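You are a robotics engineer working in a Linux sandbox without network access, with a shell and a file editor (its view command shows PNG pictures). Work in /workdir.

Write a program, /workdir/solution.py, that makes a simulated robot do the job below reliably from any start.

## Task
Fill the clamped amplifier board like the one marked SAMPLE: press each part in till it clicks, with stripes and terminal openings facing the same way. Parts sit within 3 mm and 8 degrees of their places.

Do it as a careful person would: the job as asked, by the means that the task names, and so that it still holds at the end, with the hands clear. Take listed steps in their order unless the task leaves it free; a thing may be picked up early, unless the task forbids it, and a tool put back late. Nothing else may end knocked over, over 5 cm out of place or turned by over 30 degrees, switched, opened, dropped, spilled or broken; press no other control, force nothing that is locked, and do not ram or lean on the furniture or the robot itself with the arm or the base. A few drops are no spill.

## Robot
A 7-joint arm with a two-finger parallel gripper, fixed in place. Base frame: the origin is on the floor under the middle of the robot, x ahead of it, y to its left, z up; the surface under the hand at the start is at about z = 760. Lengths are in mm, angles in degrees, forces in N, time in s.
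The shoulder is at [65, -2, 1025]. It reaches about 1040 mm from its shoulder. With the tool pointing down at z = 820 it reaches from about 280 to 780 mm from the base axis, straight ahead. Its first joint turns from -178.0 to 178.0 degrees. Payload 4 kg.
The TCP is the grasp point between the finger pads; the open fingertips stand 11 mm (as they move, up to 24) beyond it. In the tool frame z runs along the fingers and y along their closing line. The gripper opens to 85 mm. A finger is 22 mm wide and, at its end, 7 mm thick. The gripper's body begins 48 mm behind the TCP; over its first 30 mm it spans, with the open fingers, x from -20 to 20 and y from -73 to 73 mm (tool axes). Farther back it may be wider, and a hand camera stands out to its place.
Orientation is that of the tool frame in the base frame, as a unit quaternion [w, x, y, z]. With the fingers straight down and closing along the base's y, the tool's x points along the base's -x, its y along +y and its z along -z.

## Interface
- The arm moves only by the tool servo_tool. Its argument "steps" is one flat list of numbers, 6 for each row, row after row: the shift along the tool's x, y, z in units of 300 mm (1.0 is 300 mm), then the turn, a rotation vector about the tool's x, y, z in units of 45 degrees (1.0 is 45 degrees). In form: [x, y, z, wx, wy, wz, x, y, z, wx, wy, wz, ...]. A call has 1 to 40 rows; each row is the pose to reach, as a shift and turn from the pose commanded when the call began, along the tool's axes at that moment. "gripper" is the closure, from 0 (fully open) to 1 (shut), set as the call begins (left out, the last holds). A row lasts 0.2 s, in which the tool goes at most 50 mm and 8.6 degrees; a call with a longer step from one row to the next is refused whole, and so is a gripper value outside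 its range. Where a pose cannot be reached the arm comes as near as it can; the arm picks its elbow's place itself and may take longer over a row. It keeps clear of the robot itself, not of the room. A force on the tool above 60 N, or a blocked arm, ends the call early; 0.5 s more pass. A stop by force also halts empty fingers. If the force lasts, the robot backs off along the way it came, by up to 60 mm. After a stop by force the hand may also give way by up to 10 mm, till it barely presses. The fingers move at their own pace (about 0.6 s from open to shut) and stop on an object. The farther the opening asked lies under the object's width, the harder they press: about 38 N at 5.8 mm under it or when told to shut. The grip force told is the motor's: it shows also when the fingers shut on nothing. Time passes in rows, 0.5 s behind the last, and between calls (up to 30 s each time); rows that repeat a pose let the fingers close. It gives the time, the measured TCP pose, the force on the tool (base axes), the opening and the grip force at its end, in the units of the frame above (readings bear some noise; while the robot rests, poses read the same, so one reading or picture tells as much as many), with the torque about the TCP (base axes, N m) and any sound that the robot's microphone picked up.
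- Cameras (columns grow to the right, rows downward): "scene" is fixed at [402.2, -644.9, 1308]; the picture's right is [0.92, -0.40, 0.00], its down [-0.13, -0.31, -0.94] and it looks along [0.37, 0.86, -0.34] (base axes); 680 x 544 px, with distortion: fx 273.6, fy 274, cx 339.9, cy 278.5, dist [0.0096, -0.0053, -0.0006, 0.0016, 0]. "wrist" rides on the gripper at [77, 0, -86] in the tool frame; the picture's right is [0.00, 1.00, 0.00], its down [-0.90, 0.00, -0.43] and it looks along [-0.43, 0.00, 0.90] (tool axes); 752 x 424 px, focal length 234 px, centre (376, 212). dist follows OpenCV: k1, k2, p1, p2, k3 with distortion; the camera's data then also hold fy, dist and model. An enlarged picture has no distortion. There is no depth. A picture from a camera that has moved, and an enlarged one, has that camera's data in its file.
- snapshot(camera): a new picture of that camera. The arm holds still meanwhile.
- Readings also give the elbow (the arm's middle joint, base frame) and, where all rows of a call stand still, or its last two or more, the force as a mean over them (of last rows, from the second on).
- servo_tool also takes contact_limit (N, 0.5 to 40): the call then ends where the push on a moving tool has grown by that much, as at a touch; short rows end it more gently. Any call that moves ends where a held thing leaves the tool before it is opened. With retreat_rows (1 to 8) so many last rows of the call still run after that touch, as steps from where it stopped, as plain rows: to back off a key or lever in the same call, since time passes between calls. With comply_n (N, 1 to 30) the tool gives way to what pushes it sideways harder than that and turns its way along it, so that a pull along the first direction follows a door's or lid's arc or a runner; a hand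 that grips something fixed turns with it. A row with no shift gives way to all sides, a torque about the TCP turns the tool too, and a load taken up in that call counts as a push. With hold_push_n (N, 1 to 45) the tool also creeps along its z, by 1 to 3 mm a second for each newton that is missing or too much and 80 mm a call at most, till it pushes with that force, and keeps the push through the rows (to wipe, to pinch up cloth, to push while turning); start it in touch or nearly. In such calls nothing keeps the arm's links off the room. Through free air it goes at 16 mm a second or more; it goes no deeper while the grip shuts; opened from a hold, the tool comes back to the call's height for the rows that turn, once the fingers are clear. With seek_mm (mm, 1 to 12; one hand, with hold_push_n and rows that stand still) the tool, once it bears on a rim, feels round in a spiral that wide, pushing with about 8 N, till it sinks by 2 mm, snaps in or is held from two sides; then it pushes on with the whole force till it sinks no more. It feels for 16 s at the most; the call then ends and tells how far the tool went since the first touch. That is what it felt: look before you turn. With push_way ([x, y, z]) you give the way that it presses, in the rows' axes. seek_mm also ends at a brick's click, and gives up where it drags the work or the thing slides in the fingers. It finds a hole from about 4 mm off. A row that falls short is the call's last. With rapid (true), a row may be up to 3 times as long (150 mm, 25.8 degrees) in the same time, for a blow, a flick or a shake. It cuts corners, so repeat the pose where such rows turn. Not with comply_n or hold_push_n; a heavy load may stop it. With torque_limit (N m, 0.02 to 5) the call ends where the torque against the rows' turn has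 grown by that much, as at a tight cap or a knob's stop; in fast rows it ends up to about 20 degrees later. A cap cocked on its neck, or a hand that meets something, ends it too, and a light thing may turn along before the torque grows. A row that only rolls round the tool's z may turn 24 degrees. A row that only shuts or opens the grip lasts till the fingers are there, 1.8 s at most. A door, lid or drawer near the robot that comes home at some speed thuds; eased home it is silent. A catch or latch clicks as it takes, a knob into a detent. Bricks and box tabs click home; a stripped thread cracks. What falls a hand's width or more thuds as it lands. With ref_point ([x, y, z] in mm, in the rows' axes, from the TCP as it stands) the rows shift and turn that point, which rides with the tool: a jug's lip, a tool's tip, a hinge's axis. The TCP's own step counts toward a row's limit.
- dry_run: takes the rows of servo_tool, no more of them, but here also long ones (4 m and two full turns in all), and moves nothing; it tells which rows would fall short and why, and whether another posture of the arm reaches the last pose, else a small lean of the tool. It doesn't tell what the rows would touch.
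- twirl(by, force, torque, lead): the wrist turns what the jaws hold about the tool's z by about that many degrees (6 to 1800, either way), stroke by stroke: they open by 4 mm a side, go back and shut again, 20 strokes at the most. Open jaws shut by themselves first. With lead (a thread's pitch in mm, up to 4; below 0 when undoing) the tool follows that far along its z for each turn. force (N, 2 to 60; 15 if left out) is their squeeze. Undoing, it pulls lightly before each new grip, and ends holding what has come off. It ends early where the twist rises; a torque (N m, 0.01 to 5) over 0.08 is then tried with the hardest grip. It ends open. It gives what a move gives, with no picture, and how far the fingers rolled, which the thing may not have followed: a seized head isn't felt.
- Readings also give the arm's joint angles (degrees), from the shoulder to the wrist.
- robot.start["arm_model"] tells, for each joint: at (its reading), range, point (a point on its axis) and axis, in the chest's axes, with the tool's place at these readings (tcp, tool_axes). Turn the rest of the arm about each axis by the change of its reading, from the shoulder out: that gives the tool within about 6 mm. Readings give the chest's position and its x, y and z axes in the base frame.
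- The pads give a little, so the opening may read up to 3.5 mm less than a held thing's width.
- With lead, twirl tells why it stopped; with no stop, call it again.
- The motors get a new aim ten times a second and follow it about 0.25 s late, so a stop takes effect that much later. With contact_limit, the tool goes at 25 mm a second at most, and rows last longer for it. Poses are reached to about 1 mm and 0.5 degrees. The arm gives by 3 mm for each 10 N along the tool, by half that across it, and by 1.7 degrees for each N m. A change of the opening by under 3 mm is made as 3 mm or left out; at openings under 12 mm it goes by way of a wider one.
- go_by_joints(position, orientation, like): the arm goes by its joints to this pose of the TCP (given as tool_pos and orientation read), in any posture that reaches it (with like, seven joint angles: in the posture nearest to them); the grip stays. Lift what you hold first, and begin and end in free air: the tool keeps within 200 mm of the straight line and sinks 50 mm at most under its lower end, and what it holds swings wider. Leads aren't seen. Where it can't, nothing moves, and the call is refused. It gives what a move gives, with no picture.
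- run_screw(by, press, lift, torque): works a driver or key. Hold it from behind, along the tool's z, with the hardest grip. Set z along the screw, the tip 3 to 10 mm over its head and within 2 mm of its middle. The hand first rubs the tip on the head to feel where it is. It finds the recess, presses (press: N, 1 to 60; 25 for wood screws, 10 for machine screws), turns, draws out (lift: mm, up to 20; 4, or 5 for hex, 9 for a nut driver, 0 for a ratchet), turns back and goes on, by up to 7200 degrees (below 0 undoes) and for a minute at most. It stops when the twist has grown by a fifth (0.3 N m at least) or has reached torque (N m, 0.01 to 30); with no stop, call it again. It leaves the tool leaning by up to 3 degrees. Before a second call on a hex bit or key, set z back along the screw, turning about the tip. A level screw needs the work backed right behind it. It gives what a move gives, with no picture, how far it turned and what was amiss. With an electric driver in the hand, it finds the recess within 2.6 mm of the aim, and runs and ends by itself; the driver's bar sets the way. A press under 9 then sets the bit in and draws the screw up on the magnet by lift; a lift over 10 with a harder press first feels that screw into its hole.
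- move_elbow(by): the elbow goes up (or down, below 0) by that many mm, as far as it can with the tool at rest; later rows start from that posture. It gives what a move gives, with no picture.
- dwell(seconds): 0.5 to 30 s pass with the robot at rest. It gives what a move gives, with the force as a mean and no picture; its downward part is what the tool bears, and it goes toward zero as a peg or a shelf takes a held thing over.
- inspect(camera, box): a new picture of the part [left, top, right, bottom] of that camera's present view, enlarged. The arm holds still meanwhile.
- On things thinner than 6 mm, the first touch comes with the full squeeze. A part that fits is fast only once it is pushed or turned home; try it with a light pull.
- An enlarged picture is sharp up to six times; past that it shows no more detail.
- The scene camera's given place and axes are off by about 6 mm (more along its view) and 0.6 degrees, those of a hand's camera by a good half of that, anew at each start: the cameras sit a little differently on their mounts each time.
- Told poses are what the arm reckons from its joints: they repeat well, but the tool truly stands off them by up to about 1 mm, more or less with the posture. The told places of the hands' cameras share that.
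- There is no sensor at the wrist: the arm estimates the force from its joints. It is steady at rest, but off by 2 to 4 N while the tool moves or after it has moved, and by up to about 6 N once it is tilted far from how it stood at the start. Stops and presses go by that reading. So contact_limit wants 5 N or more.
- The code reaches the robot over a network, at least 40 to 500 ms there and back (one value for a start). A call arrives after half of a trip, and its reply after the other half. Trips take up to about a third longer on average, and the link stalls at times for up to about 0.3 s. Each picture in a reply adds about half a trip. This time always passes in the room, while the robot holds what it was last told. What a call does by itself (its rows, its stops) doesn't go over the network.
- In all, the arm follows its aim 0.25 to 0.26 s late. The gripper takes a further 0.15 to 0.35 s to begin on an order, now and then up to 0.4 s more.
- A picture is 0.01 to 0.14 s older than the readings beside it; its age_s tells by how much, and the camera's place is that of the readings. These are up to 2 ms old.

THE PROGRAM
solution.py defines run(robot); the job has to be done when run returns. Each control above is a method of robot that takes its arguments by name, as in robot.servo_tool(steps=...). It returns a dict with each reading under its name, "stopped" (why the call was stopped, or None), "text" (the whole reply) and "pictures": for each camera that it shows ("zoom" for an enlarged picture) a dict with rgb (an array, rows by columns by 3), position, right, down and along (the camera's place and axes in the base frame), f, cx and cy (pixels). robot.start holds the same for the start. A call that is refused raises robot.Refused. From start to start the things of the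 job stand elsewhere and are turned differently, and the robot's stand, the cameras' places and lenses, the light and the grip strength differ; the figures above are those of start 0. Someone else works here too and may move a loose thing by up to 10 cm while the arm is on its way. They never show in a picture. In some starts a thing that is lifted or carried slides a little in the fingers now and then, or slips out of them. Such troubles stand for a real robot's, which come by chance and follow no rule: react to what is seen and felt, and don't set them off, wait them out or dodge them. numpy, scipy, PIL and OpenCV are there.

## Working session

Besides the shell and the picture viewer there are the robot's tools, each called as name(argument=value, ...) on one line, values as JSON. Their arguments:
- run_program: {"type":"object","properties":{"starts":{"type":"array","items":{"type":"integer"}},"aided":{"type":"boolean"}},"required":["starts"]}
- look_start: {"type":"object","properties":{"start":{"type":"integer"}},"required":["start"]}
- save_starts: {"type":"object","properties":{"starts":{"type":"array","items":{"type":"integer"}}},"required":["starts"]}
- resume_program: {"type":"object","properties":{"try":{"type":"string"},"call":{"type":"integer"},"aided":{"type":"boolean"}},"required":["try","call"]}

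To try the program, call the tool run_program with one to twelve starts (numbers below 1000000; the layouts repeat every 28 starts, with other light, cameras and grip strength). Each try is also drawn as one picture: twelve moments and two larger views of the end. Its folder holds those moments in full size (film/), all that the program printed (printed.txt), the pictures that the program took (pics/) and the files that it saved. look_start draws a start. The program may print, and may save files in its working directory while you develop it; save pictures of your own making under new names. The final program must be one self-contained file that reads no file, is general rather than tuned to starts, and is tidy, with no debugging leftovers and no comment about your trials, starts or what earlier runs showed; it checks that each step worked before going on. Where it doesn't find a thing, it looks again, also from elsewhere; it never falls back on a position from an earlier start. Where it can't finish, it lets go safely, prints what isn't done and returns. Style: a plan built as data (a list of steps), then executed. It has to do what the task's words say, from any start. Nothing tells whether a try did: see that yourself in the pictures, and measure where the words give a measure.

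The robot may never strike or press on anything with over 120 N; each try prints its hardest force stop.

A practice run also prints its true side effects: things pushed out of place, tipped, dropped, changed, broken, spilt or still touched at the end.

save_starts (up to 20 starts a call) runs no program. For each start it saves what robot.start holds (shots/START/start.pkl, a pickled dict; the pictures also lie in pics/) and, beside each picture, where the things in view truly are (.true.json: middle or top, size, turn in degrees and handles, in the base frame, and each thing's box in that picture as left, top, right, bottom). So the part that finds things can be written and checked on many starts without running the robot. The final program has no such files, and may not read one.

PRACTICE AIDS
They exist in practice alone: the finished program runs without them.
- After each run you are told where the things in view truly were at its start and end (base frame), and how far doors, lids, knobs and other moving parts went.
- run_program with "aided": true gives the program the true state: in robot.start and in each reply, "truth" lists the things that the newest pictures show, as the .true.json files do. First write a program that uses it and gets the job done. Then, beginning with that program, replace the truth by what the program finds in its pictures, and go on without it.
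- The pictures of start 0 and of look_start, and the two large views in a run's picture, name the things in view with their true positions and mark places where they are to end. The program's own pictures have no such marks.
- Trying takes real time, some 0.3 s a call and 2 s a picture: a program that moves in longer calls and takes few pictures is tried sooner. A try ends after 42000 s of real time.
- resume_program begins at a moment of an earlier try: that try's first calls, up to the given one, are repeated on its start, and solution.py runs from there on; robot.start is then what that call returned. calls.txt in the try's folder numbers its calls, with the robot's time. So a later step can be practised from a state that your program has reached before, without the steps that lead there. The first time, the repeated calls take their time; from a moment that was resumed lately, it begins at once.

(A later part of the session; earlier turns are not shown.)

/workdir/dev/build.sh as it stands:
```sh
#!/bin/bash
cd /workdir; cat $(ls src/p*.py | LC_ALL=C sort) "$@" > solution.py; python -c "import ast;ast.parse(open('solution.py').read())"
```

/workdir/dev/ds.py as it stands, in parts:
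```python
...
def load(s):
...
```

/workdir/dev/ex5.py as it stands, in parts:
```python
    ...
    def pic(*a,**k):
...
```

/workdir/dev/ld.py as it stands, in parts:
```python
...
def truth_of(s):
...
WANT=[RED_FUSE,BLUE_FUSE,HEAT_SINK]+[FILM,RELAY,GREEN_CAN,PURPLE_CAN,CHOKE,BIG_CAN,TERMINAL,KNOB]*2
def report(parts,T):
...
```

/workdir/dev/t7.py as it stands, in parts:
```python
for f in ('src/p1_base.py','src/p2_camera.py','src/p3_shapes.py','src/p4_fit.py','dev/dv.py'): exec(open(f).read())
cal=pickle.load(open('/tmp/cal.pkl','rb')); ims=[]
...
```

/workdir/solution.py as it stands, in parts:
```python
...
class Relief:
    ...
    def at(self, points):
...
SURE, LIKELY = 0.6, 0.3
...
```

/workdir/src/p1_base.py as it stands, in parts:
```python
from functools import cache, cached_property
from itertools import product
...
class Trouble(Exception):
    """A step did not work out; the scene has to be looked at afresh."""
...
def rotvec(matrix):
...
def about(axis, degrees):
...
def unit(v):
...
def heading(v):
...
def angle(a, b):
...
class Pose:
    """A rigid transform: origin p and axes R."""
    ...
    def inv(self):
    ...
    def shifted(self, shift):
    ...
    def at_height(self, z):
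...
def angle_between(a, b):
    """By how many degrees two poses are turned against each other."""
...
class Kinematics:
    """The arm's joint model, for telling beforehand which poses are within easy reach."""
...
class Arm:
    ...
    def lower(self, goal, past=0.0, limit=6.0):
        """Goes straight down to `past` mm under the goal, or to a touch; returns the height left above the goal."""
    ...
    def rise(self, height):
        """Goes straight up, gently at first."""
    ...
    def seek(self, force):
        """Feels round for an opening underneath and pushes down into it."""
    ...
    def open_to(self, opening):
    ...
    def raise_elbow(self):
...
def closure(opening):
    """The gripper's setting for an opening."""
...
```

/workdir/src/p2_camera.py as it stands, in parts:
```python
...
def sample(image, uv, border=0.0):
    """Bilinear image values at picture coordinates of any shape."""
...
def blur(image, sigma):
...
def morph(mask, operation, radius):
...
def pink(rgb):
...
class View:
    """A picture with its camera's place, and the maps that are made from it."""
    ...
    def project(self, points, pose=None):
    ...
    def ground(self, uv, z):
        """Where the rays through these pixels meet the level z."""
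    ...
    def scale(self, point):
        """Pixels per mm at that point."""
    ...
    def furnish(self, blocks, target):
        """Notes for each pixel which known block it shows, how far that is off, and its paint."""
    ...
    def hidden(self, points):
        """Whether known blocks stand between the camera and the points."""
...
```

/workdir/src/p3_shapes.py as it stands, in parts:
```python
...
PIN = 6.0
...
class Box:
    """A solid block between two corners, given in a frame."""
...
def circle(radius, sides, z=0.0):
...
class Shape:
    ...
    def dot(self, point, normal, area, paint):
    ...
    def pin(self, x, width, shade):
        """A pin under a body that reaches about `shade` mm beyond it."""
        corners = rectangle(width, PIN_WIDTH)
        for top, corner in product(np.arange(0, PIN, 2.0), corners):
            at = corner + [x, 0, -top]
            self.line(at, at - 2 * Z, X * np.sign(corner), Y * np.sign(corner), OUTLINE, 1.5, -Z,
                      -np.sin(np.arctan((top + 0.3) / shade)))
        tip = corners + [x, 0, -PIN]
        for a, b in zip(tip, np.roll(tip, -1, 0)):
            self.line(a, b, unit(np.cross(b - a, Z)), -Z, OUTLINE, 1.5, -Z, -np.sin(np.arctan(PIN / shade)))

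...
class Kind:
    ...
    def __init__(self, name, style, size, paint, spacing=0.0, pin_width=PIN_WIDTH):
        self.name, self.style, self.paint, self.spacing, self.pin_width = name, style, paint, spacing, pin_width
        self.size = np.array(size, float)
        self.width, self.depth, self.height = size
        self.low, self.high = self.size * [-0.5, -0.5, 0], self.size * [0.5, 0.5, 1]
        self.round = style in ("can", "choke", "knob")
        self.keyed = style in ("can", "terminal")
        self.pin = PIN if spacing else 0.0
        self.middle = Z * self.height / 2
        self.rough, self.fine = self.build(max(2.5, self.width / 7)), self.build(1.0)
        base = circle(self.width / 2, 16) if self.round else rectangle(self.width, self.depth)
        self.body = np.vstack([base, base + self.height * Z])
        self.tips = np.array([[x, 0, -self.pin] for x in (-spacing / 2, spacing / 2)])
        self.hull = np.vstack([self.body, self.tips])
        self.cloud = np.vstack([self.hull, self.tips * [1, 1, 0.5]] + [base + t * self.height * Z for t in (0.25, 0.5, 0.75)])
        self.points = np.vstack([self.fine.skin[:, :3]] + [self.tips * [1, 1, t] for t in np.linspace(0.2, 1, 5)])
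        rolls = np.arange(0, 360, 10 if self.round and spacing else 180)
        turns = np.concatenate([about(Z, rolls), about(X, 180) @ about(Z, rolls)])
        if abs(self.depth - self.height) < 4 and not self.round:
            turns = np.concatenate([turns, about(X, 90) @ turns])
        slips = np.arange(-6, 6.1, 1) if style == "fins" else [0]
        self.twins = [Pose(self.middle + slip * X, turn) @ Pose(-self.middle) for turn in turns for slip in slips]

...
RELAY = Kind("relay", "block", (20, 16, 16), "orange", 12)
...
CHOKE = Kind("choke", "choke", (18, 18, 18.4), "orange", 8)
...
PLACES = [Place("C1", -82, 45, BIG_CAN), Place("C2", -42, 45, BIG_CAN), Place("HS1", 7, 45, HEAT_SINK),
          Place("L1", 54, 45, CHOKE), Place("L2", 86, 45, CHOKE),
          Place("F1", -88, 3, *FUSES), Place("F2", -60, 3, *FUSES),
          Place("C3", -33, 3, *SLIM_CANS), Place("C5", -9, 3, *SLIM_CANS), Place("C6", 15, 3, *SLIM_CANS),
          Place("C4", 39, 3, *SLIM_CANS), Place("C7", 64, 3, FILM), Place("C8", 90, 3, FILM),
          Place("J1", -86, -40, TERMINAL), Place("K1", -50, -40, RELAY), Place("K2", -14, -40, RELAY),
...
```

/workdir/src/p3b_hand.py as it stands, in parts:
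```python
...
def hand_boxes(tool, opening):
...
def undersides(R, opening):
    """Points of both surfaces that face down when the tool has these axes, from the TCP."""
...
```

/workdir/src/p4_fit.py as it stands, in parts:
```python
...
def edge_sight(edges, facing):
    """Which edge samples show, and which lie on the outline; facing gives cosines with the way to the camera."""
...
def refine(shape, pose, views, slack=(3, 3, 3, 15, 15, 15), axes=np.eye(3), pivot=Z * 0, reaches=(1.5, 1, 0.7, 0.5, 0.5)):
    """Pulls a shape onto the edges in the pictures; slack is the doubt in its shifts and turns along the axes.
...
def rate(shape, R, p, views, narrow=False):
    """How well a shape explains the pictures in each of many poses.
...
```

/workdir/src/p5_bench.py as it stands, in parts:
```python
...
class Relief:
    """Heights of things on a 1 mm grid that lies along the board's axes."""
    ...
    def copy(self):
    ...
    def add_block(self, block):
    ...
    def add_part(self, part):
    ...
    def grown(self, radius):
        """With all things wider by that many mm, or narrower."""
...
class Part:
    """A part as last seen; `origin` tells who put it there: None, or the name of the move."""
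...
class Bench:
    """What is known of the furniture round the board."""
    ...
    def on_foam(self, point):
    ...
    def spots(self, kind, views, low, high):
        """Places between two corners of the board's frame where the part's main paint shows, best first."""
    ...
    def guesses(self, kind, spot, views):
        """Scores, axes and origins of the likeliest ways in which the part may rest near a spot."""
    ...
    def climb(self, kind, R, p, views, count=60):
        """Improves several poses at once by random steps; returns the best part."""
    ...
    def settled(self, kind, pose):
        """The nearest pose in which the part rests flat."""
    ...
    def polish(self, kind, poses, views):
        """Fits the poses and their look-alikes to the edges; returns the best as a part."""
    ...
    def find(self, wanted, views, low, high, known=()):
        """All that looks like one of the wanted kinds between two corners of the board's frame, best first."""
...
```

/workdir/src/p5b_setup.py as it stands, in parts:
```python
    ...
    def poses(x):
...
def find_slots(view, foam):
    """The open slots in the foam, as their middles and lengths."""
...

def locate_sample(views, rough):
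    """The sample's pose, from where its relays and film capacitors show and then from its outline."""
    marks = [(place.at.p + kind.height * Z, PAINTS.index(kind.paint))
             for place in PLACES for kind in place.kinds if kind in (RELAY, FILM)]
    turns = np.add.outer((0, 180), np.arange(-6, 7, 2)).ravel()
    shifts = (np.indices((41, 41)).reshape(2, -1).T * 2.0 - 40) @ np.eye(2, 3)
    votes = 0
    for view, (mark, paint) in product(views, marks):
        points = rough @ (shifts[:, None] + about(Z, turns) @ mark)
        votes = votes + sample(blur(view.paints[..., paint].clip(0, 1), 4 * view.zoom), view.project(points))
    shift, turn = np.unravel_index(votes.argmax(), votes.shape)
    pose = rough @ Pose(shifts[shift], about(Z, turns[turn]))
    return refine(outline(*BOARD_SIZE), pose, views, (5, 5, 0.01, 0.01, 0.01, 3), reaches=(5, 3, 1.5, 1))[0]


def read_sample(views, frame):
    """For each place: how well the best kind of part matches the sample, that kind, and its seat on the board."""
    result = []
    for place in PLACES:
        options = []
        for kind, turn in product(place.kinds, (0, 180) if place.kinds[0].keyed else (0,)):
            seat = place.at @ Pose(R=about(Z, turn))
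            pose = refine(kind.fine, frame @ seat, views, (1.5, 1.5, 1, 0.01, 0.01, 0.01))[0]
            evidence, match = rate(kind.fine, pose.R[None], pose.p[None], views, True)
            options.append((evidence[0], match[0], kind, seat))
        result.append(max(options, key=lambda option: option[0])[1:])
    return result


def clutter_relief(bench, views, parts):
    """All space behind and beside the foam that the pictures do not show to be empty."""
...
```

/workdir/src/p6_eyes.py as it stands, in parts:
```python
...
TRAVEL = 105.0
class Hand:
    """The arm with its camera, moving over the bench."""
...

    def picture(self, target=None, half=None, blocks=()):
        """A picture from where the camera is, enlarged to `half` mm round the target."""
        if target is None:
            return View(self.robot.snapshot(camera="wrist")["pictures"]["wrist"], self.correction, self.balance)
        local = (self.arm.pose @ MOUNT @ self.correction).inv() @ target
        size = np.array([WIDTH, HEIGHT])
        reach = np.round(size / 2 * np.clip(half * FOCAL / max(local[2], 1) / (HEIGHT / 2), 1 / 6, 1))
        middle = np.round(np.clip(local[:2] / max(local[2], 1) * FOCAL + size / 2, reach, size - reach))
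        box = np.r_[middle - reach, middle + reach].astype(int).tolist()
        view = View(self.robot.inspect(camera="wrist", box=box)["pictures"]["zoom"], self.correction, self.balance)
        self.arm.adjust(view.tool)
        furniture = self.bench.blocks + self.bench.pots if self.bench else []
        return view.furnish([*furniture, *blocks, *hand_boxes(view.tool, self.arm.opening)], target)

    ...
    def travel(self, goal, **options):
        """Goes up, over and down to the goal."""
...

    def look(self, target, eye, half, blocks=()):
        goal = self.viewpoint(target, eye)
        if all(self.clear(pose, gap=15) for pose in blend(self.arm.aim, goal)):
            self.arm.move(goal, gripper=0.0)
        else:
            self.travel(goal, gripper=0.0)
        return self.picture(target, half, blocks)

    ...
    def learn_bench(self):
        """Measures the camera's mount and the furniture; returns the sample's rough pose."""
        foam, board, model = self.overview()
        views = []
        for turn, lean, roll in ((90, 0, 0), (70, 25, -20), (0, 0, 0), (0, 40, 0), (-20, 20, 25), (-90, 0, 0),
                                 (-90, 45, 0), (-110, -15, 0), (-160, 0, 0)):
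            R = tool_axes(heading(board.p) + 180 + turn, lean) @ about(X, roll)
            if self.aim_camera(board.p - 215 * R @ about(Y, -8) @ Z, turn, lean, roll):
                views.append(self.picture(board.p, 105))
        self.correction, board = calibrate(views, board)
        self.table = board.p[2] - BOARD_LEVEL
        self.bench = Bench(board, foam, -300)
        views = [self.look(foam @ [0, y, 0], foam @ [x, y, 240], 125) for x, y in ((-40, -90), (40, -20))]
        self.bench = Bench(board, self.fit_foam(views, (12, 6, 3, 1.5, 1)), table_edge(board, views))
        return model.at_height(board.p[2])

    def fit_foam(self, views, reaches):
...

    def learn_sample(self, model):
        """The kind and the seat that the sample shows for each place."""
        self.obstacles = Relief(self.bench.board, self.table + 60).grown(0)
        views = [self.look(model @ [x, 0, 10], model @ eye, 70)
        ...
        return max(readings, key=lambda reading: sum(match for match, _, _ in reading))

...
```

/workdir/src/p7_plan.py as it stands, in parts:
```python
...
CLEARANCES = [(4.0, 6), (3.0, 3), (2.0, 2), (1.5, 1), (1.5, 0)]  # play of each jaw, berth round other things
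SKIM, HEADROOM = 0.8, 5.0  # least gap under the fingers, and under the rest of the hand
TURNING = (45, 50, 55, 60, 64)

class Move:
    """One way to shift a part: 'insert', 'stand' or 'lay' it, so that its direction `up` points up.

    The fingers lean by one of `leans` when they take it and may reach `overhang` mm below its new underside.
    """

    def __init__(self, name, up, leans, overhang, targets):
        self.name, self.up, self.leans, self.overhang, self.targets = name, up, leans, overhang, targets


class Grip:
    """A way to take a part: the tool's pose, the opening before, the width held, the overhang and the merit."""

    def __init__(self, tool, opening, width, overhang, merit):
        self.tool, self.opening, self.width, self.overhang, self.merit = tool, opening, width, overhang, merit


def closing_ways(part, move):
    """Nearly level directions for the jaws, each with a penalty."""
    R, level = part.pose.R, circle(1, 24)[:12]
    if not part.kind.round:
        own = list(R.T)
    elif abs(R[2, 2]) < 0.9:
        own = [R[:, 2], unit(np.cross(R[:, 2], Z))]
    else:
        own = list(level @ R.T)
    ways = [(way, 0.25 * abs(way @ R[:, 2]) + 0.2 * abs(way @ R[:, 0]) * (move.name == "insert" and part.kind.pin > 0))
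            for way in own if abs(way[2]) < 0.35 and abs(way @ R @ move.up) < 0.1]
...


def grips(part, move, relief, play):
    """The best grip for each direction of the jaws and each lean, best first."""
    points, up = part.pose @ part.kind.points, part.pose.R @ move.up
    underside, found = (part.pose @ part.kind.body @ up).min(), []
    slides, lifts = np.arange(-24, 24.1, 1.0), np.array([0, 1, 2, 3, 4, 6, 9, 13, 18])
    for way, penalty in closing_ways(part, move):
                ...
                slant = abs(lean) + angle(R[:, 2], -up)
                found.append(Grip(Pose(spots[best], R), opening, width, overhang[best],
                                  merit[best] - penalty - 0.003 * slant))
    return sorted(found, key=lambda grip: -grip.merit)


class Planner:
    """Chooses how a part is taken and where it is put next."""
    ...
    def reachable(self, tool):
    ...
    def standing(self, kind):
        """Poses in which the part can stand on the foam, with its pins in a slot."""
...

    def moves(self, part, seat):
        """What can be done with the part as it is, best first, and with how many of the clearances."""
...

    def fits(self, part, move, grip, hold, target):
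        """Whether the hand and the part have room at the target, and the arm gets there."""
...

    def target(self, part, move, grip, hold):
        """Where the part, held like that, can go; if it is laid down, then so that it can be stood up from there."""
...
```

```bash
cd /workdir && python - <<'E'
s=open('src/p7_plan.py').read()
a=s.index('class Move:'); b=s.index('def closing_ways')
s=s[:a]+'''class Move:
    """One way to shift a part: 'insert', 'stand' or 'lay' it, so that its direction `up` points up.

    The fingers lean by one of `leans` when they take it and may reach `overhang` mm below its new underside.
    `targets` gives the poses in which it may end; grips of less merit than `least` are not used.
    """

    def __init__(self, name, up, leans, overhang, targets, least=-np.inf):
        self.name, self.up, self.leans, self.overhang = name, up, leans, overhang
        self.targets, self.least = targets, least


class Grip:
    """A way to take a part: the tool's pose, the opening before, the width held, and how good that is."""

    def __init__(self, tool, opening, width, merit):
        self.tool, self.opening, self.width, self.merit = tool, opening, width, merit


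def release_gap(kind, target, tool, width):
    """How far above its target a part has to be let go for the fingers to stay off the ground."""
    lowest = tool.p[2] + undersides(tool.R, width)[0][:, 2].min()
    return max((target @ kind.body)[:, 2].min() + SKIM - lowest, 0)


'''+s[b:]
s=s.replace("0.2 * abs(way @ R[:, 0])","0.4 * abs(way @ R[:, 0])")
s=s.replace('''def grips(part, move, relief, play):
    """The best grip for each direction of the jaws and each lean, best first."""''','''def grips(part, move, relief, play, handicap):
    """The best grip for each direction of the jaws and each lean."""''')
s=s.replace('''                found.append(Grip(Pose(spots[best], R), opening, width, overhang[best],
                                  merit[best] - penalty - 0.003 * slant))
    return sorted(found, key=lambda grip: -grip.merit)''','''                found.append(Grip(Pose(spots[best], R), opening, width, merit[best] - penalty - handicap - 0.003 * slant))
    return found''')
s=s.replace("slides, lifts = np.arange(-24, 24.1, 1.0), np.array([0, 1, 2, 3, 4, 6, 9, 13, 18])","slides, lifts = np.arange(-22, 22.1, 2 if move.name == \"lay\" else 0.5), np.array([0, 1, 2, 3, 4, 6, 9, 13, 18])")
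a=s.index('    def moves(self')
s=s[:a]+'''    def moves(self, part, seat=None):
        """What can be done with the part as it is, best first."""
        kind, bench = part.kind, self.bench
        up = bench.settled(kind, part.pose).R[2]
        stand = cache(lambda: self.standing(kind))
        if part.upright and kind is CHOKE and not part.origin:
            return [Move("stand", Z, (-30,), -3, stand)]
        if part.upright:
            turns = (0,) if kind.keyed else range(0, 360, 180 if kind.pin else 30)
            seats = [bench.board @ seat @ Pose(R=about(Z, turn)) for turn in turns]
            return [Move("insert", Z, (0,) if kind.pin else (0, 15, -15), -4, lambda: seats, 0.3),
                    Move("stand", Z, (0, 15, -15, 30, 45), -4 if kind.pin else -0.5, stand)]
        fetch = Move("lay", up, (0, 15, -15, 30, -30, 45, 60), -0.3, partial(self.lying, part, up))
        if up[2] < -0.9:
            return [Move("lay", side, (-45, -35, -28, 45, 55), 0.5, partial(self.lying, part, side), -0.1)
                    for side in (circle(1, 8) if kind.round else (Y, -Y))] + [fetch]
        turn = Move("stand", Z, TURNING, 2.2 if kind.pin else 0.3, stand, -0.3 if part.origin else 0.2)
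        return [turn, fetch] if (part.pose.R @ up)[2] > 0.99 else [fetch]

    def fits(self, kind, move, width, hold, target):
        """Whether the hand and the part have room at the target, and the arm gets there."""
        tool = target @ hold.inv()
        gap = release_gap(kind, target, tool, width)
        fingers, palm = (points + tool.p + gap * Z for points in undersides(tool.R, width + 8))
        body, relief = target @ kind.body, self.reliefs[2 if move.name == "insert" else 3]
        return (gap <= max(move.overhang + 1.5, 0) and (fingers[:, 2] - relief.at(fingers)).min() > 0
                and (palm[:, 2] - relief.at(palm)).min() > HEADROOM - 1
                and (move.name == "insert" or (body[:, 2] - relief.at(body)).min() > -1) and self.reachable(tool))

    def target(self, kind, move, width, hold):
        """Where a part that is held like that can go; if it is laid down, then so that it can be stood up from there."""
        for target in move.targets():
            if self.fits(kind, move, width, hold, target):
                laid = Part(kind, target, origin="lay")
                if move.name != "lay" or abs(target.R[2, 2]) > 0.5 or self.attempt(laid, self.moves(laid)[0], CLEARANCES[:1]):
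                    return target
        return None

    def attempt(self, part, move, clearances):
        found = [grip for rank, (play, berth) in enumerate(clearances)
                 for grip in grips(part, move, self.reliefs[berth], play, 0.1 * rank) if grip.merit > move.least]
        for grip in sorted(found, key=lambda grip: -grip.merit):
            tried = any(angle_between(grip.tool, tool) < 12 and np.linalg.norm(grip.tool.p - tool.p) < 12
                        for tool in self.shunned)
            if not tried and self.reachable(grip.tool):
                target = self.target(part.kind, move, grip.width, grip.tool.inv() @ part.pose)
                if target:
                    return move, grip, target
        return None

    def plan(self, part, seat):
        """The next move for the part, with its grip and its target."""
        for move in self.moves(part, seat):
            found = self.attempt(part, move, CLEARANCES)
            if found:
                return found
        raise Trouble(f"there is no room to take the {part.kind.name}")
'''
open('src/p7_plan.py','w').write(s)
s=open('src/p1_base.py').read()
s=s.replace("from functools import cache, cached_property","from functools import cache, cached_property, partial")
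open('src/p1_base.py','w').write(s)

s=open('src/p6_eyes.py').read()
a=s.index('    def learn_sample')
s=s[:a]+'''    def look_over(self, board):
        """Pictures of a board with parts on it, from above and from both sides."""
        eyes = ((-45, [-45, 10, 220]), (45, [45, 10, 220]), (45, [70, -125, 180]), (-45, [-30, -125, 180]))
        return [self.look(board @ [x, 0, 10], board @ eye, 75) for x, eye in eyes]

    def survey(self, wide):
        """Pictures of all the table round the foam; a wide survey takes in more, and from other places."""
        foam, views = self.bench.foam, []
        xs, ys = ((-340, -225, -110, 0, 115, 230), (-150, -50, 50, 150)) if wide else ((-270, -160, -50, 65, 180), (-120, 0, 120))
        for row, y in enumerate(ys):
            for x in xs[::1 - 2 * (row % 2)]:
                views.append(self.look(foam @ [0.9 * x, 0.8 * y + 10, -10], foam @ [x, y, 225], 130))
        return views
'''
s=s.replace("        return model.at_height(board.p[2])","        self.obstacles = Relief(board, self.table + 60)\n        return model.at_height(board.p[2])")
s=s.replace("def picture(self, target=None, half=None, blocks=()):","def picture(self, target, half):")
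s=s.replace('''        if target is None:
            return View(self.robot.snapshot(camera="wrist")["pictures"]["wrist"], self.correction, self.balance)
''','')
s=s.replace("[*furniture, *blocks, *hand_boxes(view.tool, self.arm.opening)]","furniture + hand_boxes(view.tool, self.arm.opening)")
s=s.replace("def look(self, target, eye, half, blocks=()):","def look(self, target, eye, half):").replace("return self.picture(target, half, blocks)","return self.picture(target, half)")
open('src/p6_eyes.py','w').write(s)

s=open('src/p4_fit.py').read()
s+='''

def judge(kind, poses, views):
    """Evidence and match for each of a few poses of a part."""
    return rate(kind.fine, np.array([pose.R for pose in poses]), np.array([pose.p for pose in poses]), views, True)


def fit_in_hand(kind, hold, view):
    """How a part sits between the fingers, given how it was taken; also returns the match."""
    taken = view.tool @ hold
    side, axis, centre = view.tool.R[:, 1], taken.R[:, 2], taken @ kind.middle
    axes = np.column_stack([unit(np.cross(side, axis)), side, unit(axis - side * (axis @ side))])
    x, z, turn = np.reshape(np.meshgrid(range(-8, 9, 2), range(-8, 9, 2), range(-21, 22, 7)), (3, -1))
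    R = about(side, turn) @ taken.R
    p = centre + np.outer(x, axes[:, 0]) + np.outer(z, axes[:, 2]) - R @ kind.middle
    slid = rate(kind.rough, R, p, [view])[0].argmax()
    rolling = kind.round and kind.pin and (kind.keyed or angle(view.pose.p - centre, axis) > 48)
    fits = []
    for pose in (taken, Pose(p[slid], R[slid])):
        for _ in range(2):
            if rolling:
                rolls = [pose @ Pose(R=about(Z, roll)) for roll in range(0, 360, 6)]
                pose = rolls[judge(kind, rolls, [view])[0].argmax()]
            slack = (1, 0.3, 1, 0.5, 3, 10 if rolling else 0.3)
            pose = refine(kind.fine, pose, [view], slack, axes, kind.middle)[0]
        fits.append(pose)
    evidence, match = judge(kind, fits, [view])
    best = int(evidence[1] > evidence[0] + 0.2 * abs(evidence[0]))
    return view.tool.inv() @ fits[best], match[best]
'''
open('src/p4_fit.py','w').write(s)
s=open('src/p5b_setup.py').read()
s=s.replace("rate(kind.fine, pose.R[None], pose.p[None], views, True)","judge(kind, [pose], views)")
s=s.replace('''def locate_sample(''','''def foam_came_along(before, after, point):
    """Whether the foam's mottling round a point kept its place in the picture while the hand rose."""
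    points = point + (np.indices((70, 70)).reshape(2, -1).T - 35.0) @ np.eye(2, 3)
    then, now = before.project(points), after.project(points)

    def detail(view, uv):
        green = np.log(view.rgb[..., 1] + 12)
        foam = morph(pink(blur(view.rgb, 2)) & (view.backdrop != "hand"), cv2.MORPH_ERODE, 8).astype(np.float32)
        wide = blur(green * foam, 3 * view.zoom) / (blur(foam, 3 * view.zoom) + 1e-3)
        return sample((blur(green, 0.5 * view.zoom) - wide).clip(-0.03, 0.03) * foam, uv)
    first = unit(detail(before, then))
    return first @ unit(detail(after, then)) > max(first @ unit(detail(after, now)), 0.3)


def locate_sample(''')
open('src/p5b_setup.py','w').write(s)
E
cat > src/p8_job.py <<'E'


# ---------------------------------------------------------------- carrying out a move

HOVER = 20.0
PUSH = 45.0


def frame_size(kind):
    """How many mm round a part a close picture takes in."""
    return 0.6 * kind.size.max() + 14


class Transfer:
    """One planned move of one part, from reaching for it to letting go."""

    def __init__(self, hand, planner, part, seat):
        self.hand, self.arm, self.planner, self.part, self.kind = hand, hand.arm, planner, part, part.kind
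        self.move, self.grip, self.target = planner.plan(part, seat)
        self.hold, self.clicked = None, False
        wedged = part.upright and part.kind.pin and hand.bench.on_foam(part.centre) and not part.origin
        self.steps = [self.reach, self.take, *[self.loosen] * bool(wedged), self.bring,
                      getattr(self, self.move.name), self.release]

    @property
    def tool(self):
        """The tool's pose that puts the part on its target."""
        return self.target @ self.hold.inv()

    def reach(self):
        """Goes over the part and makes sure that it still lies there."""
        part, kind = self.part, self.kind
        self.arm.raise_elbow()
        self.hand.travel(self.grip.tool.shifted(30 * Z), gripper=closure(self.grip.opening))
        view = self.hand.picture(part.centre, frame_size(kind))
        spin = 0.01 if kind.round and abs(part.pose.R[2, 2]) > 0.9 else 3
        pose = refine(kind.fine, part.pose, [view], (1.5, 1.5, 0.05, 0.01, 0.01, spin), pivot=kind.middle)[0]
        shift = pose @ kind.middle - part.centre
        if judge(kind, [pose], [view])[1][0] < 0.2 or np.linalg.norm(shift) > 2.5:
            raise Trouble(f"the {kind.name} is no longer where it was")
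        self.grip.tool, self.part = self.grip.tool.shifted(shift), Part(kind, part.pose.shifted(shift))

    def take(self):
        if self.arm.lower(self.grip.tool, limit=7) > 2:
            self.planner.shunned.append(self.grip.tool)
            raise Trouble(f"the fingers met something beside the {self.kind.name}")
        self.hold = self.arm.aim.inv() @ self.part.pose
        self.arm.run([self.arm.aim], gripper=1.0)
        if not min(self.kind.size) - 3.5 < self.arm.opening < self.grip.width + 2.5:
            self.planner.shunned.append(self.grip.tool)
            raise Trouble(f"the {self.kind.name} is not between the fingers")
        self.grip.width = self.arm.opening

    def loosen(self):
        """Rocks a part whose pins are wedged in the foam until it comes out without the foam."""
        start, foot = self.arm.aim, self.part.pose.p
        inward = unit(start.R[:, 1] * [1, 1, 0])
        inward *= 1 if inward @ (self.hand.bench.foam.p - foot) > 0 else -1
        for side, tilt in ((inward, 20), (-inward, 20), (inward, 28), (-inward, 28), (inward, 36)):
            pivot = foot + side * self.grip.width / 2
            rocked = [Pose(pivot - Z, about(np.cross(Z, side), step)) @ Pose(-pivot) @ start for step in range(2, tilt + 1, 2)]
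            if not self.planner.has_room(rocked[-1].shifted(5 * Z), self.grip.width, 2):
                continue
            self.arm.run(rocked)
            before = self.hand.picture(foot, 40)
            self.arm.rise(8)
            if not foam_came_along(before, self.hand.picture(foot + 7 * Z, 40), foot):
                return
            self.arm.run([rocked[-1].shifted(height * Z) for height in (6, 4, 2)] + rocked[::-2] + [start])
        raise Trouble(f"the {self.kind.name} is stuck in the foam")

    def check_hold(self):
        """Sees how the part sits in the fingers; returns whether that is much as it was thought to."""
        if abs(self.arm.opening - self.grip.width) > 3.5:
            raise Trouble(f"the {self.kind.name} has slipped from the fingers")
        if self.move.name == "lay":
            return True
        view = self.hand.picture(self.arm.pose @ self.hold @ self.kind.middle, frame_size(self.kind))
        before, (self.hold, match) = self.hold, fit_in_hand(self.kind, self.hold, view)
        if match < 0.15:
            raise Trouble(f"the {self.kind.name} is not to be seen in the fingers")
        return angle_between(before, self.hold) < 6 and np.linalg.norm(before.p - self.hold.p) < 3

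    def bring(self):
        """Carries the part over its target, choosing that anew if the part sits otherwise than planned."""
        self.arm.rise(18)
        for _ in range(4):
            self.hand.travel(self.tool.shifted(HOVER * Z))
            if self.check_hold():
                return
            if not self.planner.fits(self.kind, self.move, self.grip.width, self.hold, self.target):
                self.target = self.planner.target(self.kind, self.move, self.grip.width, self.hold)
                if not self.target:
                    break
        raise Trouble(f"the {self.kind.name} sits badly in the fingers")

    def lay(self):
        self.arm.lower(self.tool, past=1.5)

    def stand(self):
        """Lets the pins into the slot, trying beside it if they land on its rim."""
        gap = release_gap(self.kind, self.target, self.tool, self.grip.width)
        for along, across in ((0, 0), (0, 1), (0, -1), (0, 2), (0, -2), (1.5, 0.5), (-1.5, -0.5), (1.5, -1.5), (-1.5, 1.5)):
            goal = self.tool.shifted(self.target.R @ [along, across, gap])
            self.arm.move(goal.shifted((9 - gap) * Z))
            if self.arm.lower(goal, past=0.3 if gap else 1.0) + gap < 4.3 or not self.kind.pin:
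                return
            self.arm.rise(3)
        raise Trouble(f"the pins of the {self.kind.name} do not find the slot")

    def insert(self):
        """Feels for the holes and presses the part in."""
        clicks = self.arm.clicks
        for turn in (0, 8, -8, 16, -16) if self.kind.round else (0, 0):
            goal = self.target @ Pose(R=about(Z, turn)) @ self.hold.inv()
            self.arm.move(goal.shifted((9 if self.kind.pin else 13) * Z))
            self.arm.lower(goal, past=3)
            if self.arm.clicks == clicks:
                self.arm.seek(PUSH)
            self.clicked = self.arm.clicks > clicks
            if self.clicked or (self.arm.pose.p - goal.p)[2] < 2.5:
                return
            self.arm.rise(12)
            self.check_hold()
        raise Trouble(f"the {self.kind.name} does not find its holes")

    def release(self):
        self.arm.open_to(max(self.arm.opening + 8, 12.5))
        self.hold = None
        self.arm.rise(self.hand.table + TRAVEL - self.arm.aim.p[2])


# ---------------------------------------------------------------- the job


class Job:
    """What is known of the bench and the parts, and the steps that fill the board."""

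    def __init__(self, robot):
        self.hand = Hand(robot)
        self.arm = self.hand.arm
        self.seats, self.fitted, self.parts, self.slots, self.shunned = {}, {}, [], [], []
        self.model = self.clutter = self.transfer = None

    @property
    def bench(self):
        return self.hand.bench

    def relief(self, without=None):
        relief = Relief(self.bench.board, np.maximum(self.bench.relief.heights, self.clutter.heights))
        relief.add_block(Box(self.model, [-120, -95, 0], [120, 75, 36]))
        for block in self.bench.pots:
            relief.add_block(block)
        for part in [*self.parts, *self.fitted.values()]:
            if part is not without:
                relief.add_part(part)
        return relief

    def remap(self):
        self.hand.obstacles = self.relief().grown(7)

    def measure_bench(self):
        self.model = self.hand.learn_bench()

    def read_sample(self):
        views = self.hand.look_over(self.model)
        self.model = locate_sample(views, self.model)
        readings = read_sample(views, self.model)
        if np.median([match for match, _, _ in readings]) < 0.35:
            raise Trouble("the sample cannot be made out")
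        self.seats = {place: (kind, seat) for place, (_, kind, seat) in zip(PLACES, readings)}

    def missing(self):
        """The kinds of the parts that are neither fitted nor known to lie anywhere."""
        kinds = [kind for place, (kind, _) in self.seats.items() if place not in self.fitted]
        for part in self.parts:
            kinds.remove(part.kind)
        return kinds

    def find_parts(self):
        """Surveys the table for the parts that are still wanted, more widely if some do not show."""
        self.parts, views = [], []
        for wide in (False, True):
            views += self.hand.survey(wide)
            corners = ((-160, self.bench.edge), (620, 250)) if wide else ((-50, self.bench.edge), (540, 190))
            leads = self.bench.find(self.missing(), views, *corners, [*self.parts, *self.fitted.values()])
            self.clutter = clutter_relief(self.bench, views, [*self.parts, *(lead for lead in leads if lead.score > SURE)])
            self.remap()
            for lead in leads:
                if lead.kind in self.missing() and not any(map(lead.overlaps, [*self.parts, *self.fitted.values()])):
                    part = lead if lead.score > SURE else self.study(lead)
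                    if part and not any(map(part.overlaps, [*self.parts, *self.fitted.values()])):
                        self.parts.append(part)
            if not self.missing():
                break
        self.clutter = clutter_relief(self.bench, views, self.parts)
        self.remap()

    def study(self, part):
        """The part as close pictures show it, or None if it is not there."""
        kind, bench = part.kind, self.bench
        way = heading(part.pose.R[:, 1] if abs(part.pose.R[2, 2]) > 0.7 else -part.pose.R[:, 2])
        views, best = [], None
        for turn in (30, 190, -75):
            views.append(self.hand.look(part.centre, part.centre + about(Z, way + turn) @ [75, 0, 165], frame_size(kind)))
            if len(views) > 1:
                options = [bench.polish(kind, [part.pose], views)]
                if not part.origin or options[0].score < SURE:
                    options.append(bench.climb(kind, *bench.guesses(kind, part.centre, views)[1:], views))
                best = max(options, key=lambda option: option.score)
                if best.score > SURE:
                    break
        if best.score < 0.42:
            return None
        if kind is CHOKE and part.origin == "stand" and best.upright:
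            return Part(kind, Pose(best.pose.p, part.pose.R), best.score, part.origin)
        return Part(kind, best.pose, best.score, part.origin if best.upright == part.upright else None)

    def see_foam(self):
        """Where the foam now lies, and its open slots."""
        view = self.hand.look(self.bench.foam.p, self.bench.foam @ [0, 0, 215], 110)
        self.hand.bench = Bench(self.bench.board, self.hand.fit_foam([view], (5, 2.5, 1.5, 1)), self.bench.edge)
        self.slots = find_slots(view, self.bench.foam)

    def replace(self, old, new):
        self.parts = [part for part in [*self.parts, new] if part and part is not old]
        self.remap()
        return new

    def awkwardness(self, part):
        """Parts on the foam come first, as they are in the way; then those with the most room round them."""
        if self.bench.on_foam(part.centre):
            return -2 + (part.kind is CHOKE or not part.upright)
        around = part.centre + np.vstack([circle(part.kind.width / 2 + gap, 24) for gap in (6, 12, 20)])
        return (self.relief(part).at(around) > self.bench.table + 2).mean()

    def order(self):
        """The places that are still empty, in the order in which their parts are best taken."""
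        empty, places = [place for place in self.seats if place not in self.fitted], []
        for part in sorted(self.parts, key=self.awkwardness):
            places.append(next(place for place in empty if self.seats[place][0] is part.kind and place not in places))
        return places + [place for place in empty if place not in places]

    def fill(self, place):
        """Brings a part to its place, by way of the foam if it first has to be turned upright."""
        kind, seat = self.seats[place]
        part = min((part for part in self.parts if part.kind is kind), key=self.awkwardness, default=None)
        if not part:
            raise Trouble(f"no {kind.name} is to be found")
        for _ in range(7):
            if not (part.upright and kind is not CHOKE or part.origin == "stand"):
                self.see_foam()
            part = self.replace(part, self.study(part))
            if not part:
                raise Trouble(f"the {kind.name} is no longer where it was")
            planner = Planner(self.arm.kinematics, self.bench, self.relief(part), self.slots, self.shunned)
            self.transfer = transfer = Transfer(self.hand, planner, part, seat)
            for step in transfer.steps:
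                step()
            moved = Part(kind, transfer.target, origin=transfer.move.name)
            if transfer.move.name == "insert":
                self.fitted[place] = moved
                self.replace(part, None)
                return
            part = self.replace(part, moved)
        raise Trouble(f"the {kind.name} does not come upright")


def run(robot):
    job = Job(robot)
    for step in (job.measure_bench, job.read_sample, job.find_parts):
        step()
    for place in job.order():
        job.fill(place)
E
python - <<'E'
s=open('/workdir/src/p7_plan.py').read()
a=s.index('    def fits(self'); b=s.index('    def target(self')
s=s[:a]+'''    def has_room(self, tool, opening, berth):
        fingers, palm = (points + tool.p for points in undersides(tool.R, opening))
        relief = self.reliefs[berth]
        return (fingers[:, 2] - relief.at(fingers)).min() > 0 and (palm[:, 2] - relief.at(palm)).min() > HEADROOM - 1

    def fits(self, kind, move, width, hold, target):
        """Whether the hand and the part have room at the target, and the arm gets there."""
        tool, body, on_board = target @ hold.inv(), target @ kind.body, move.name == "insert"
        gap = release_gap(kind, target, tool, width)
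        return (gap <= max(move.overhang + 1.5, 0) and self.has_room(tool.shifted(gap * Z), width + 8, 2 if on_board else 3)
                and (on_board or (body[:, 2] - self.reliefs[3].at(body)).min() > -1) and self.reachable(tool))

'''+s[b:]
open('/workdir/src/p7_plan.py','w').write(s)
E
cat > dev/trace.py <<'E'


# ---- development tracing
import time as _t, pickle as _pk, traceback as _tb
np.set_printoptions(suppress=True, linewidth=200, precision=1)
_S = dict(calls=0, pics=[], t0=_t.time(), job=None, shots=[], time=0)
def _log(*a): print(f"[{_S['calls']} {_S['time']:.0f}s]", *a)
class _Robot:
    def __init__(s, r): s._r = r; s.start = r.start; s.Refused = r.Refused
    def __getattr__(s, n):
        f = getattr(s._r, n)
        def g(**k):
            _S['calls'] += 1
            rep = f(**k); _S['last'] = rep; _S['time'] = rep.get('time_s', _S['time'])
            if rep.get('heard') and rep['heard'] != 'snap': _log('HEARD', rep['heard'])
            if rep.get('stopped') and 'contact_limit' not in k and 'seek_mm' not in k: _log('STOP', n, rep['stopped'], [v for q, v in rep.items() if q.startswith('stopped in')], rep.get('joint angles'))
            return rep
        return g
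def _crop(view, kind, pose, text, size=200):
    img = np.clip(view.rgb[..., ::-1], 0, 255).astype('u1').copy()
    e = kind.fine.edges; way = unit(pose.inv() @ view.pose.p - e[:, :3]); sh, _ = edge_sight(e, lambda c: (way * c).sum(1))
    P = pose @ e[sh, :3]; P = P[~view.hidden(P)]
    for u, v in view.project(P): cv2.circle(img, (int(u), int(v)), 1, (0, 255, 0), -1)
    c = pose @ kind.middle; u, v = view.project(c); h = frame_size(kind) * .85 * view.scale(c)
    im = cv2.warpAffine(img, np.array([[size / 2 / h, 0, size / 2 - u * size / 2 / h], [0, size / 2 / h, size / 2 - v * size / 2 / h]]), (size, size))
    cv2.putText(im, f"{_S['calls']} {text}", (2, 12), 0, .42, (0, 255, 255), 1); _S['shots'].append(im)
def _wrap(owner, name, after):
    f = getattr(owner, name) if owner else globals()[name]
    def g(*a, **k):
        r = f(*a, **k); after(r, *a, **k); return r
    g.__name__ = name
    setattr(owner, name, g) if owner else globals().__setitem__(name, g)
def _pic(v, h, target, half):
    _S['view'] = v; _S['views'] = (_S.get('views', []) + [v])[-3:]
    _S['pics'].append(dict(call=_S['calls'], target=target, opening=h.arm.opening, foam=h.bench and (h.bench.foam.p, h.bench.foam.R)))
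_wrap(Hand, 'picture', _pic)
def _pose(p):
    b = _S['job'].bench; q = b.foam.inv() @ p.centre
    return f"{p.kind.name} at {q} tilt {angle(p.pose.R[:, 2], Z):.0f} score {p.score:.2f}"
def _study(r, job, part):
    _log('study', _pose(r) if r else f'NOT FOUND {_pose(part)}', f'moved {np.linalg.norm(r.centre - part.centre):.1f} {angle_between(r.pose, part.pose):.0f}' if r else '')
    p = r or part
    for v in _S['views'][-2:]: _crop(v, p.kind, p.pose, f'study {p.score if r else -1:.2f}')
_wrap(Job, 'study', _study)
_wrap(Job, '__init__', lambda r, job, robot: _S.update(job=job))
_wrap(Job, 'find_parts', lambda r, job: _log('found', len(job.parts), 'missing', [k.name for k in job.missing()], 'low', [_pose(p) for p in job.parts if p.score < .55]))
_wrap(Job, 'see_foam', lambda r, job: _log('foam', job.bench.board.inv() @ job.bench.foam.p, round(heading((job.bench.board.inv() @ job.bench.foam).R[:, 0]), 1), 'slots', len(job.slots)))
_wrap(None, 'read_sample', lambda r, *a: _log('sample', ' '.join(k.name[0] + ('-' if s.R[0, 0] < 0 else '') + '%.0f' % (10 * m) for m, k, s in r)))
def _plan(r, t, *a):
    g = t.grip; _log(f'PLAN {t.move.name} {t.kind.name} lean {angle(g.tool.R[:, 2], -Z):.0f} w {g.width:.1f} open {g.opening:.1f} merit {g.merit:.2f}')
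_wrap(Transfer, '__init__', _plan)
_judge = judge
def judge(kind, poses, views):
    r = _judge(kind, poses, views); _S['judged'] = (poses, r); return r
def _reach(r, t):
    poses, (ev, m) = _S['judged']; _crop(_S['view'], t.kind, poses[0], f'hover {m[0]:.2f}')
    _log(f'  hover match {m[0]:.2f} shift', t.part.centre - [p for p in _S['job'].parts if p.kind is t.kind and np.linalg.norm(p.centre - t.part.centre) < 5][0].centre, 'J', t.arm.joints.round())
_wrap(Transfer, 'reach', _reach)
_wrap(Transfer, 'take', lambda r, t: _log('  took', t.arm.opening, 'F', _S['last']['force']))
def _inhand(r, kind, hold, view):
    _log(f'  in hand match {r[1]:.2f} shift', r[0] @ kind.middle - hold @ kind.middle, 'turn', rotvec(r[0].R @ hold.R.T)); _crop(view, kind, view.tool @ r[0], f'hand {r[1]:.2f}')
_wrap(None, 'fit_in_hand', _inhand)
_wrap(None, 'foam_came_along', lambda r, *a: _log('  foam came along', r))
_wrap(Arm, 'lower', lambda r, a, *b, **k: _log(f'  lower left {r:.1f}', 'touch' if _S['last']['stopped'] else '', 'Fz', _S['last']['force'][2], _S['last'].get('heard') or ''))
_wrap(Arm, 'seek', lambda r, a, f: _log('  seek', _S['last'].get('the tool went since the first touch'), _S['last'].get('heard'), (_S['last']['stopped'] or '')[15:70], 'Fz', _S['last']['force'][2]))
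_wrap(Transfer, 'insert', lambda r, t: _log('  INSERTED', t.kind.name, 'click' if t.clicked else 'NO CLICK', 'off', t.hand.bench.board.R.T @ (t.arm.pose.p - t.tool.p)))
_Trouble_init = Trouble.__init__
def _ti(s, *a): _Trouble_init(s, *a); _log('TROUBLE', *a)
Trouble.__init__ = _ti
_run = run
def run(robot):
    try: _run(_Robot(robot))
    except Exception: print(_tb.format_exc()[-900:])
    job = _S['job']; L = _S['shots']
    for k in range(0, len(L), 35):
        G = L[k:k + 35]; G += [0 * G[0]] * (-len(G) % 7)
        cv2.imwrite(f'shots{k // 35}.jpg', np.vstack([np.hstack(G[i:i + 7]) for i in range(0, len(G), 7)]))
    pk = lambda p: (p.p, p.R)
    if job.bench: _pk.dump(dict(pics=_S['pics'], fix=pk(job.hand.correction), balance=job.hand.balance, board=pk(job.bench.board), edge=job.bench.edge), open('state.pkl', 'wb'))
    print('END fitted', len(job.fitted), 'real s', round(_t.time() - _S['t0']))
E
dev/build.sh dev/trace.py && echo ok
```

```text
ok
```

run_program(starts=[6])

```text
start 6: the program ran to its end; ended at 120 s after 72 calls; force stops 0; side effects: none; picture: runs/016_start6/film.png
truly, at the start (base frame, mm): red plug fuse middle [747.0, 135.0, 763.0], turned -39.0 degrees; blue plug fuse middle [657.0, 146.0, 763.0], turned -109.0 degrees; yellow film capacitor middle [435.0, 332.0, 765.0], turned -116.0 degrees; yellow film capacitor middle [496.0, 173.0, 765.0], turned -46.0 degrees; grey terminal block middle [340.0, 321.0, 766.0], turned -75.0 degrees; grey terminal block middle [714.0, 98.0, 766.0], turned 143.0 degrees; orange relay middle [526.0, 246.0, 780.0], turned -135.0 degrees; orange relay middle [421.0, 226.0, 768.0], turned 82.0 degrees; copper choke middle [508.0, 278.0, 780.0], turned 71.0 degrees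; copper choke middle [693.0, 178.0, 769.0], turned -66.0 degrees; slim green capacitor middle [535.0, 159.0, 766.0], turned 78.0 degrees; slim green capacitor middle [459.0, 197.0, 766.0], turned -114.0 degrees; slim purple capacitor middle [497.0, 479.0, 766.0], turned -63.0 degrees; slim purple capacitor middle [628.0, 96.0, 766.0], turned -59.0 degrees; heat sink middle [729.0, 219.0, 771.0], turned -123.0 degrees; large black capacitor middle [517.0, 412.0, 772.0], turned 135.0 degrees
truly, at the end (base frame, mm): blue plug fuse middle [657.0, 146.0, 763.0], turned -109.0 degrees; yellow film capacitor middle [435.0, 332.0, 765.0], turned -116.0 degrees; yellow film capacitor middle [496.0, 173.0, 765.0], turned -46.0 degrees; grey terminal block middle [340.0, 321.0, 766.0], turned -75.0 degrees; grey terminal block middle [714.0, 98.0, 766.0], turned 143.0 degrees; orange relay middle [526.0, 246.0, 780.0], turned -135.0 degrees; orange relay middle [421.0, 226.0, 768.0], turned 82.0 degrees; copper choke middle [508.0, 278.0, 780.0], turned 71.0 degrees; copper choke middle [693.0, 178.0, 769.0], turned -66.0 degrees; slim green capacitor middle [535.0, 159.0, 766.0], turned 78.0 degrees; slim green capacitor middle [459.0, 197.0, 766.0], turned -114.0 degrees; slim purple capacitor middle [497.0, 479.0, 766.0], turned -63.0 degrees; slim purple capacitor middle [628.0, 96.0, 766.0], turned -59.0 degrees; heat sink middle [729.0, 219.0, 771.0], turned -123.0 degrees; large black capacitor middle [517.0, 412.0, 772.0], turned 135.0 degrees; large black capacitor middle [598.0, 394.0, 772.0], turned 23.0 degrees
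[34 56s] sample l5 l6 h6 c6 c6 r6 b6 g6 p6 p6 g5 f7 f7 t4 r7 r8 t5 k9 k7
[68 113s] study red fuse at [228.4  30.1 -11.5] tilt 90 score 0.95 moved 0.2 0
[68 113s] found 19 missing [] low []
[72 120s] study relay at [ -6.2 -44.6   8.1] tilt 180 score 0.95 moved 0.1 180
[72 120s] TROUBLE there is no room to take the relay
Traceback (most recent call last):
  File "solution.py", line 1941, in run
    try: _run(_Robot(robot))
         ~~~~^^^^^^^^^^^^^^^
  File "solution.py", line 1869, in run
    job.fill(place)
    ~~~~~~~~^^^^^^^
  File "solution.py", line 1852, in fill
    self.transfer = transfer = Transfer(self.hand, planner, part, seat)
                               ~~~~~~~~^^^^^^^^^^^^^^^^^^^^^^^^^^^^^^^^
  File "solution.py", line 1899, in g
    r = f(*a, **k); after(r, *a, **k); return r
  File "solution.py", line 1614, in __init__
    self.move, self.grip, self.target = planner.plan(part, seat)
                                        ~~~~~~~~~~~~^^^^^^^^^^^^
  File "solution.py", line 1595, in plan
    raise Trouble(f"there is no room to take the {part.kind.name}")
<run_path>.Trouble: there is no room to take the relay

END fitted 0 real s 176
```

```bash
cd /workdir && ls runs/016_start6 runs/016_start6/pics | tail -20; cat runs/016_start6/pics/072*.json | head -c 900; tail -n 5 runs/016_start6/calls.txt | cut -c1-200
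```

```text
066_zoom.json
066_zoom.png
068_zoom.json
068_zoom.png
070_zoom.json
070_zoom.png
072_zoom.json
072_zoom.png
075_zoom.json
075_zoom.png
077_zoom.json
077_zoom.png
080_zoom.json
080_zoom.png
082_zoom.json
082_zoom.png
085_zoom.json
085_zoom.png
087_zoom.json
087_zoom.png
{"position": [611.4, 392.1, 999.4], "right": [0.7602, 0.6497, -0.0032], "down": [0.5881, -0.6862, 0.4281], "along": [0.276, -0.3273, -0.9038], "f": 354.1, "cx": 398.7, "cy": 321.0, "age_s": 0.032}68 113.3 s inspect
69 118.5 s servo_tool
70 118.6 s inspect
71 120.0 s servo_tool
72 120.1 s inspect
```

View /workdir/runs/016_start6/shots0.jpg

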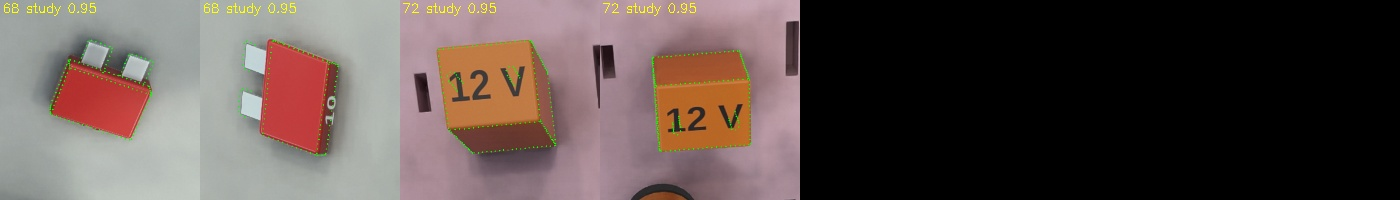

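```bash
cd /workdir && python - <<'E'
s=open('src/p3_shapes.py').read()
s=s.replace('''        tip = corners + [x, 0, -PIN]
''','''        for depth in (0.6 * PIN, 0.9 * PIN):
            self.dot([x, 0, -depth], -Z, 40, "metal")
        tip = corners + [x, 0, -PIN]
''')
s=s.replace("self.points = np.vstack([self.fine.skin[:, :3]] + [self.tips * [1, 1, t] for t in np.linspace(0.2, 1, 5)])","self.points = np.vstack([self.fine.skin[:, :3]] + [self.tips * [1, 1, t] for t in (0.2, 0.4, 0.75, 1)])")
open('src/p3_shapes.py','w').write(s)
E
cat > dev/rp.py <<'E'
exec(open('/workdir/dev/ds.py').read())
for f in sorted(glob.glob('/workdir/src/p[6-8]*.py')): exec(compile(open(f).read(),f,'exec'))
class Run:
    def __init__(s,n,start=None):
        s.dir=sorted(glob.glob(f'/workdir/runs/{n:03d}_start{start if start is not None else "*"}'))[0]; s.start=int(s.dir.split('start')[-1])
        s.S=pickle.load(open(s.dir+'/state.pkl','rb')); s.files=sorted(glob.glob(s.dir+'/pics/*_zoom.png'),key=lambda f:int(os.path.basename(f).split('_')[0]))
        s.calls=[p['call'] for p in s.S['pics']]; s.board=Pose(*s.S['board']); s.files=s.files[-len(s.calls):]
        s.kin=Kinematics(pickle.load(open(f'/workdir/shots/{s.start%28}/start.pkl','rb')))
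    def bench(s,call): return Bench(s.board,Pose(*s.S['pics'][s.calls.index(call)]['foam']),s.S['edge'])
    def view(s,call):
        i=s.calls.index(call); e=s.S['pics'][i]; pic=json.load(open(s.files[i][:-3]+'json')); pic['rgb']=cv2.imread(s.files[i])[...,::-1].copy()
        v=View(pic,Pose(*s.S['fix']),s.S['balance']); b=s.bench(call); v.target=e['target']
        return v.furnish(b.blocks+b.pots+hand_boxes(v.tool,e['opening']),e['target'])
    def before(s,call,n): return [s.view(c) for c in [c for c in s.calls if c<=call][-n:]]
E
cat > /tmp/a.py <<'E'
exec(open('/workdir/dev/rp.py').read())
r=Run(16); print(len(r.files),r.calls); V=r.before(72,2); B=r.bench(72); c=V[0].target
p=B.climb(RELAY,*B.guesses(RELAY,c,V)[1:],V); print(p.score,p.pose.R[2,2]); print(judge(RELAY,[p.pose@t for t in RELAY.twins],V))
for s in (6,20):
    D=load(s); D['edge']=-162; D['bench']=B=Bench(D['board'],D['foam'],D['edge']); V=views(D,'survey'); t=time.time()
    P=B.find(WANT,V,(-50,-162),(540,190)); print(len(P),report(P,truth_of(s)),time.time()-t)
E
python /tmp/a.py
```

```text
31 [12, 14, 16, 18, 20, 22, 24, 26, 28, 30, 32, 34, 36, 38, 40, 42, 44, 46, 48, 50, 52, 54, 56, 58, 60, 62, 64, 66, 68, 70, 72]
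1.0377762952398648 0.9999999999939783
(array([135.12, 135.12, 122.86, 122.86, 124.4 , 124.4 , 125.6 , 125.6 ]), array([1.04, 1.04, 0.82, 0.82, 0.86, 0.86, 0.88, 0.88]))
31 ['red fus 0.37 t110 (no truth)', 'red fus 0.36 t150 (no truth)', 'red fus 0.32 t7 (no truth)', 'green c 0.48 t179 (no truth)', 'choke 0.79 t179 d=5.4 dt=178', 'choke 0.39 t180 (no truth)', 'large c 0.48 t90 (no truth)', 'large c 0.35 t34 (no truth)', 'large c 0.34 t90 (no truth)', 'large c 0.32 t90 (no truth)', 'heat si 0.44 t169 (no truth)', 'heat si 0.41 t118 (no truth)', 'termina 0.45 t179 (no truth)'] 22.176331996917725
38 ['red fus 0.49 t80 (no truth)', 'red fus 0.31 t90 (no truth)', 'green c 0.59 t91 d=0.8 dt=1', 'green c 0.47 t179 (no truth)', 'large c 0.58 t0 (no truth)', 'large c 0.41 t90 (no truth)', 'large c 0.39 t90 (no truth)', 'large c 0.34 t89 (no truth)', 'large c 0.33 t89 (no truth)', 'large c 0.31 t91 (no truth)', 'heat si 0.45 t180 (no truth)', 'heat si 0.45 t101 (no truth)', 'heat si 0.39 t104 (no truth)', 'termina 0.49 t169 (no truth)', 'termina 0.45 t180 (no truth)', 'termina 0.41 t124 d=6.7 dt=34', 'termina 0.39 t180 (no truth)', 'termina 0.35 t171 (no truth)', 'termina 0.34 t160 (no truth)', 'termina 0.33 t168 (no truth)', 'termina 0.32 t173 (no truth)', 'termina 0.30 t104 (no truth)', 'termina 0.30 t111 (no truth)'] 35.29691410064697
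```

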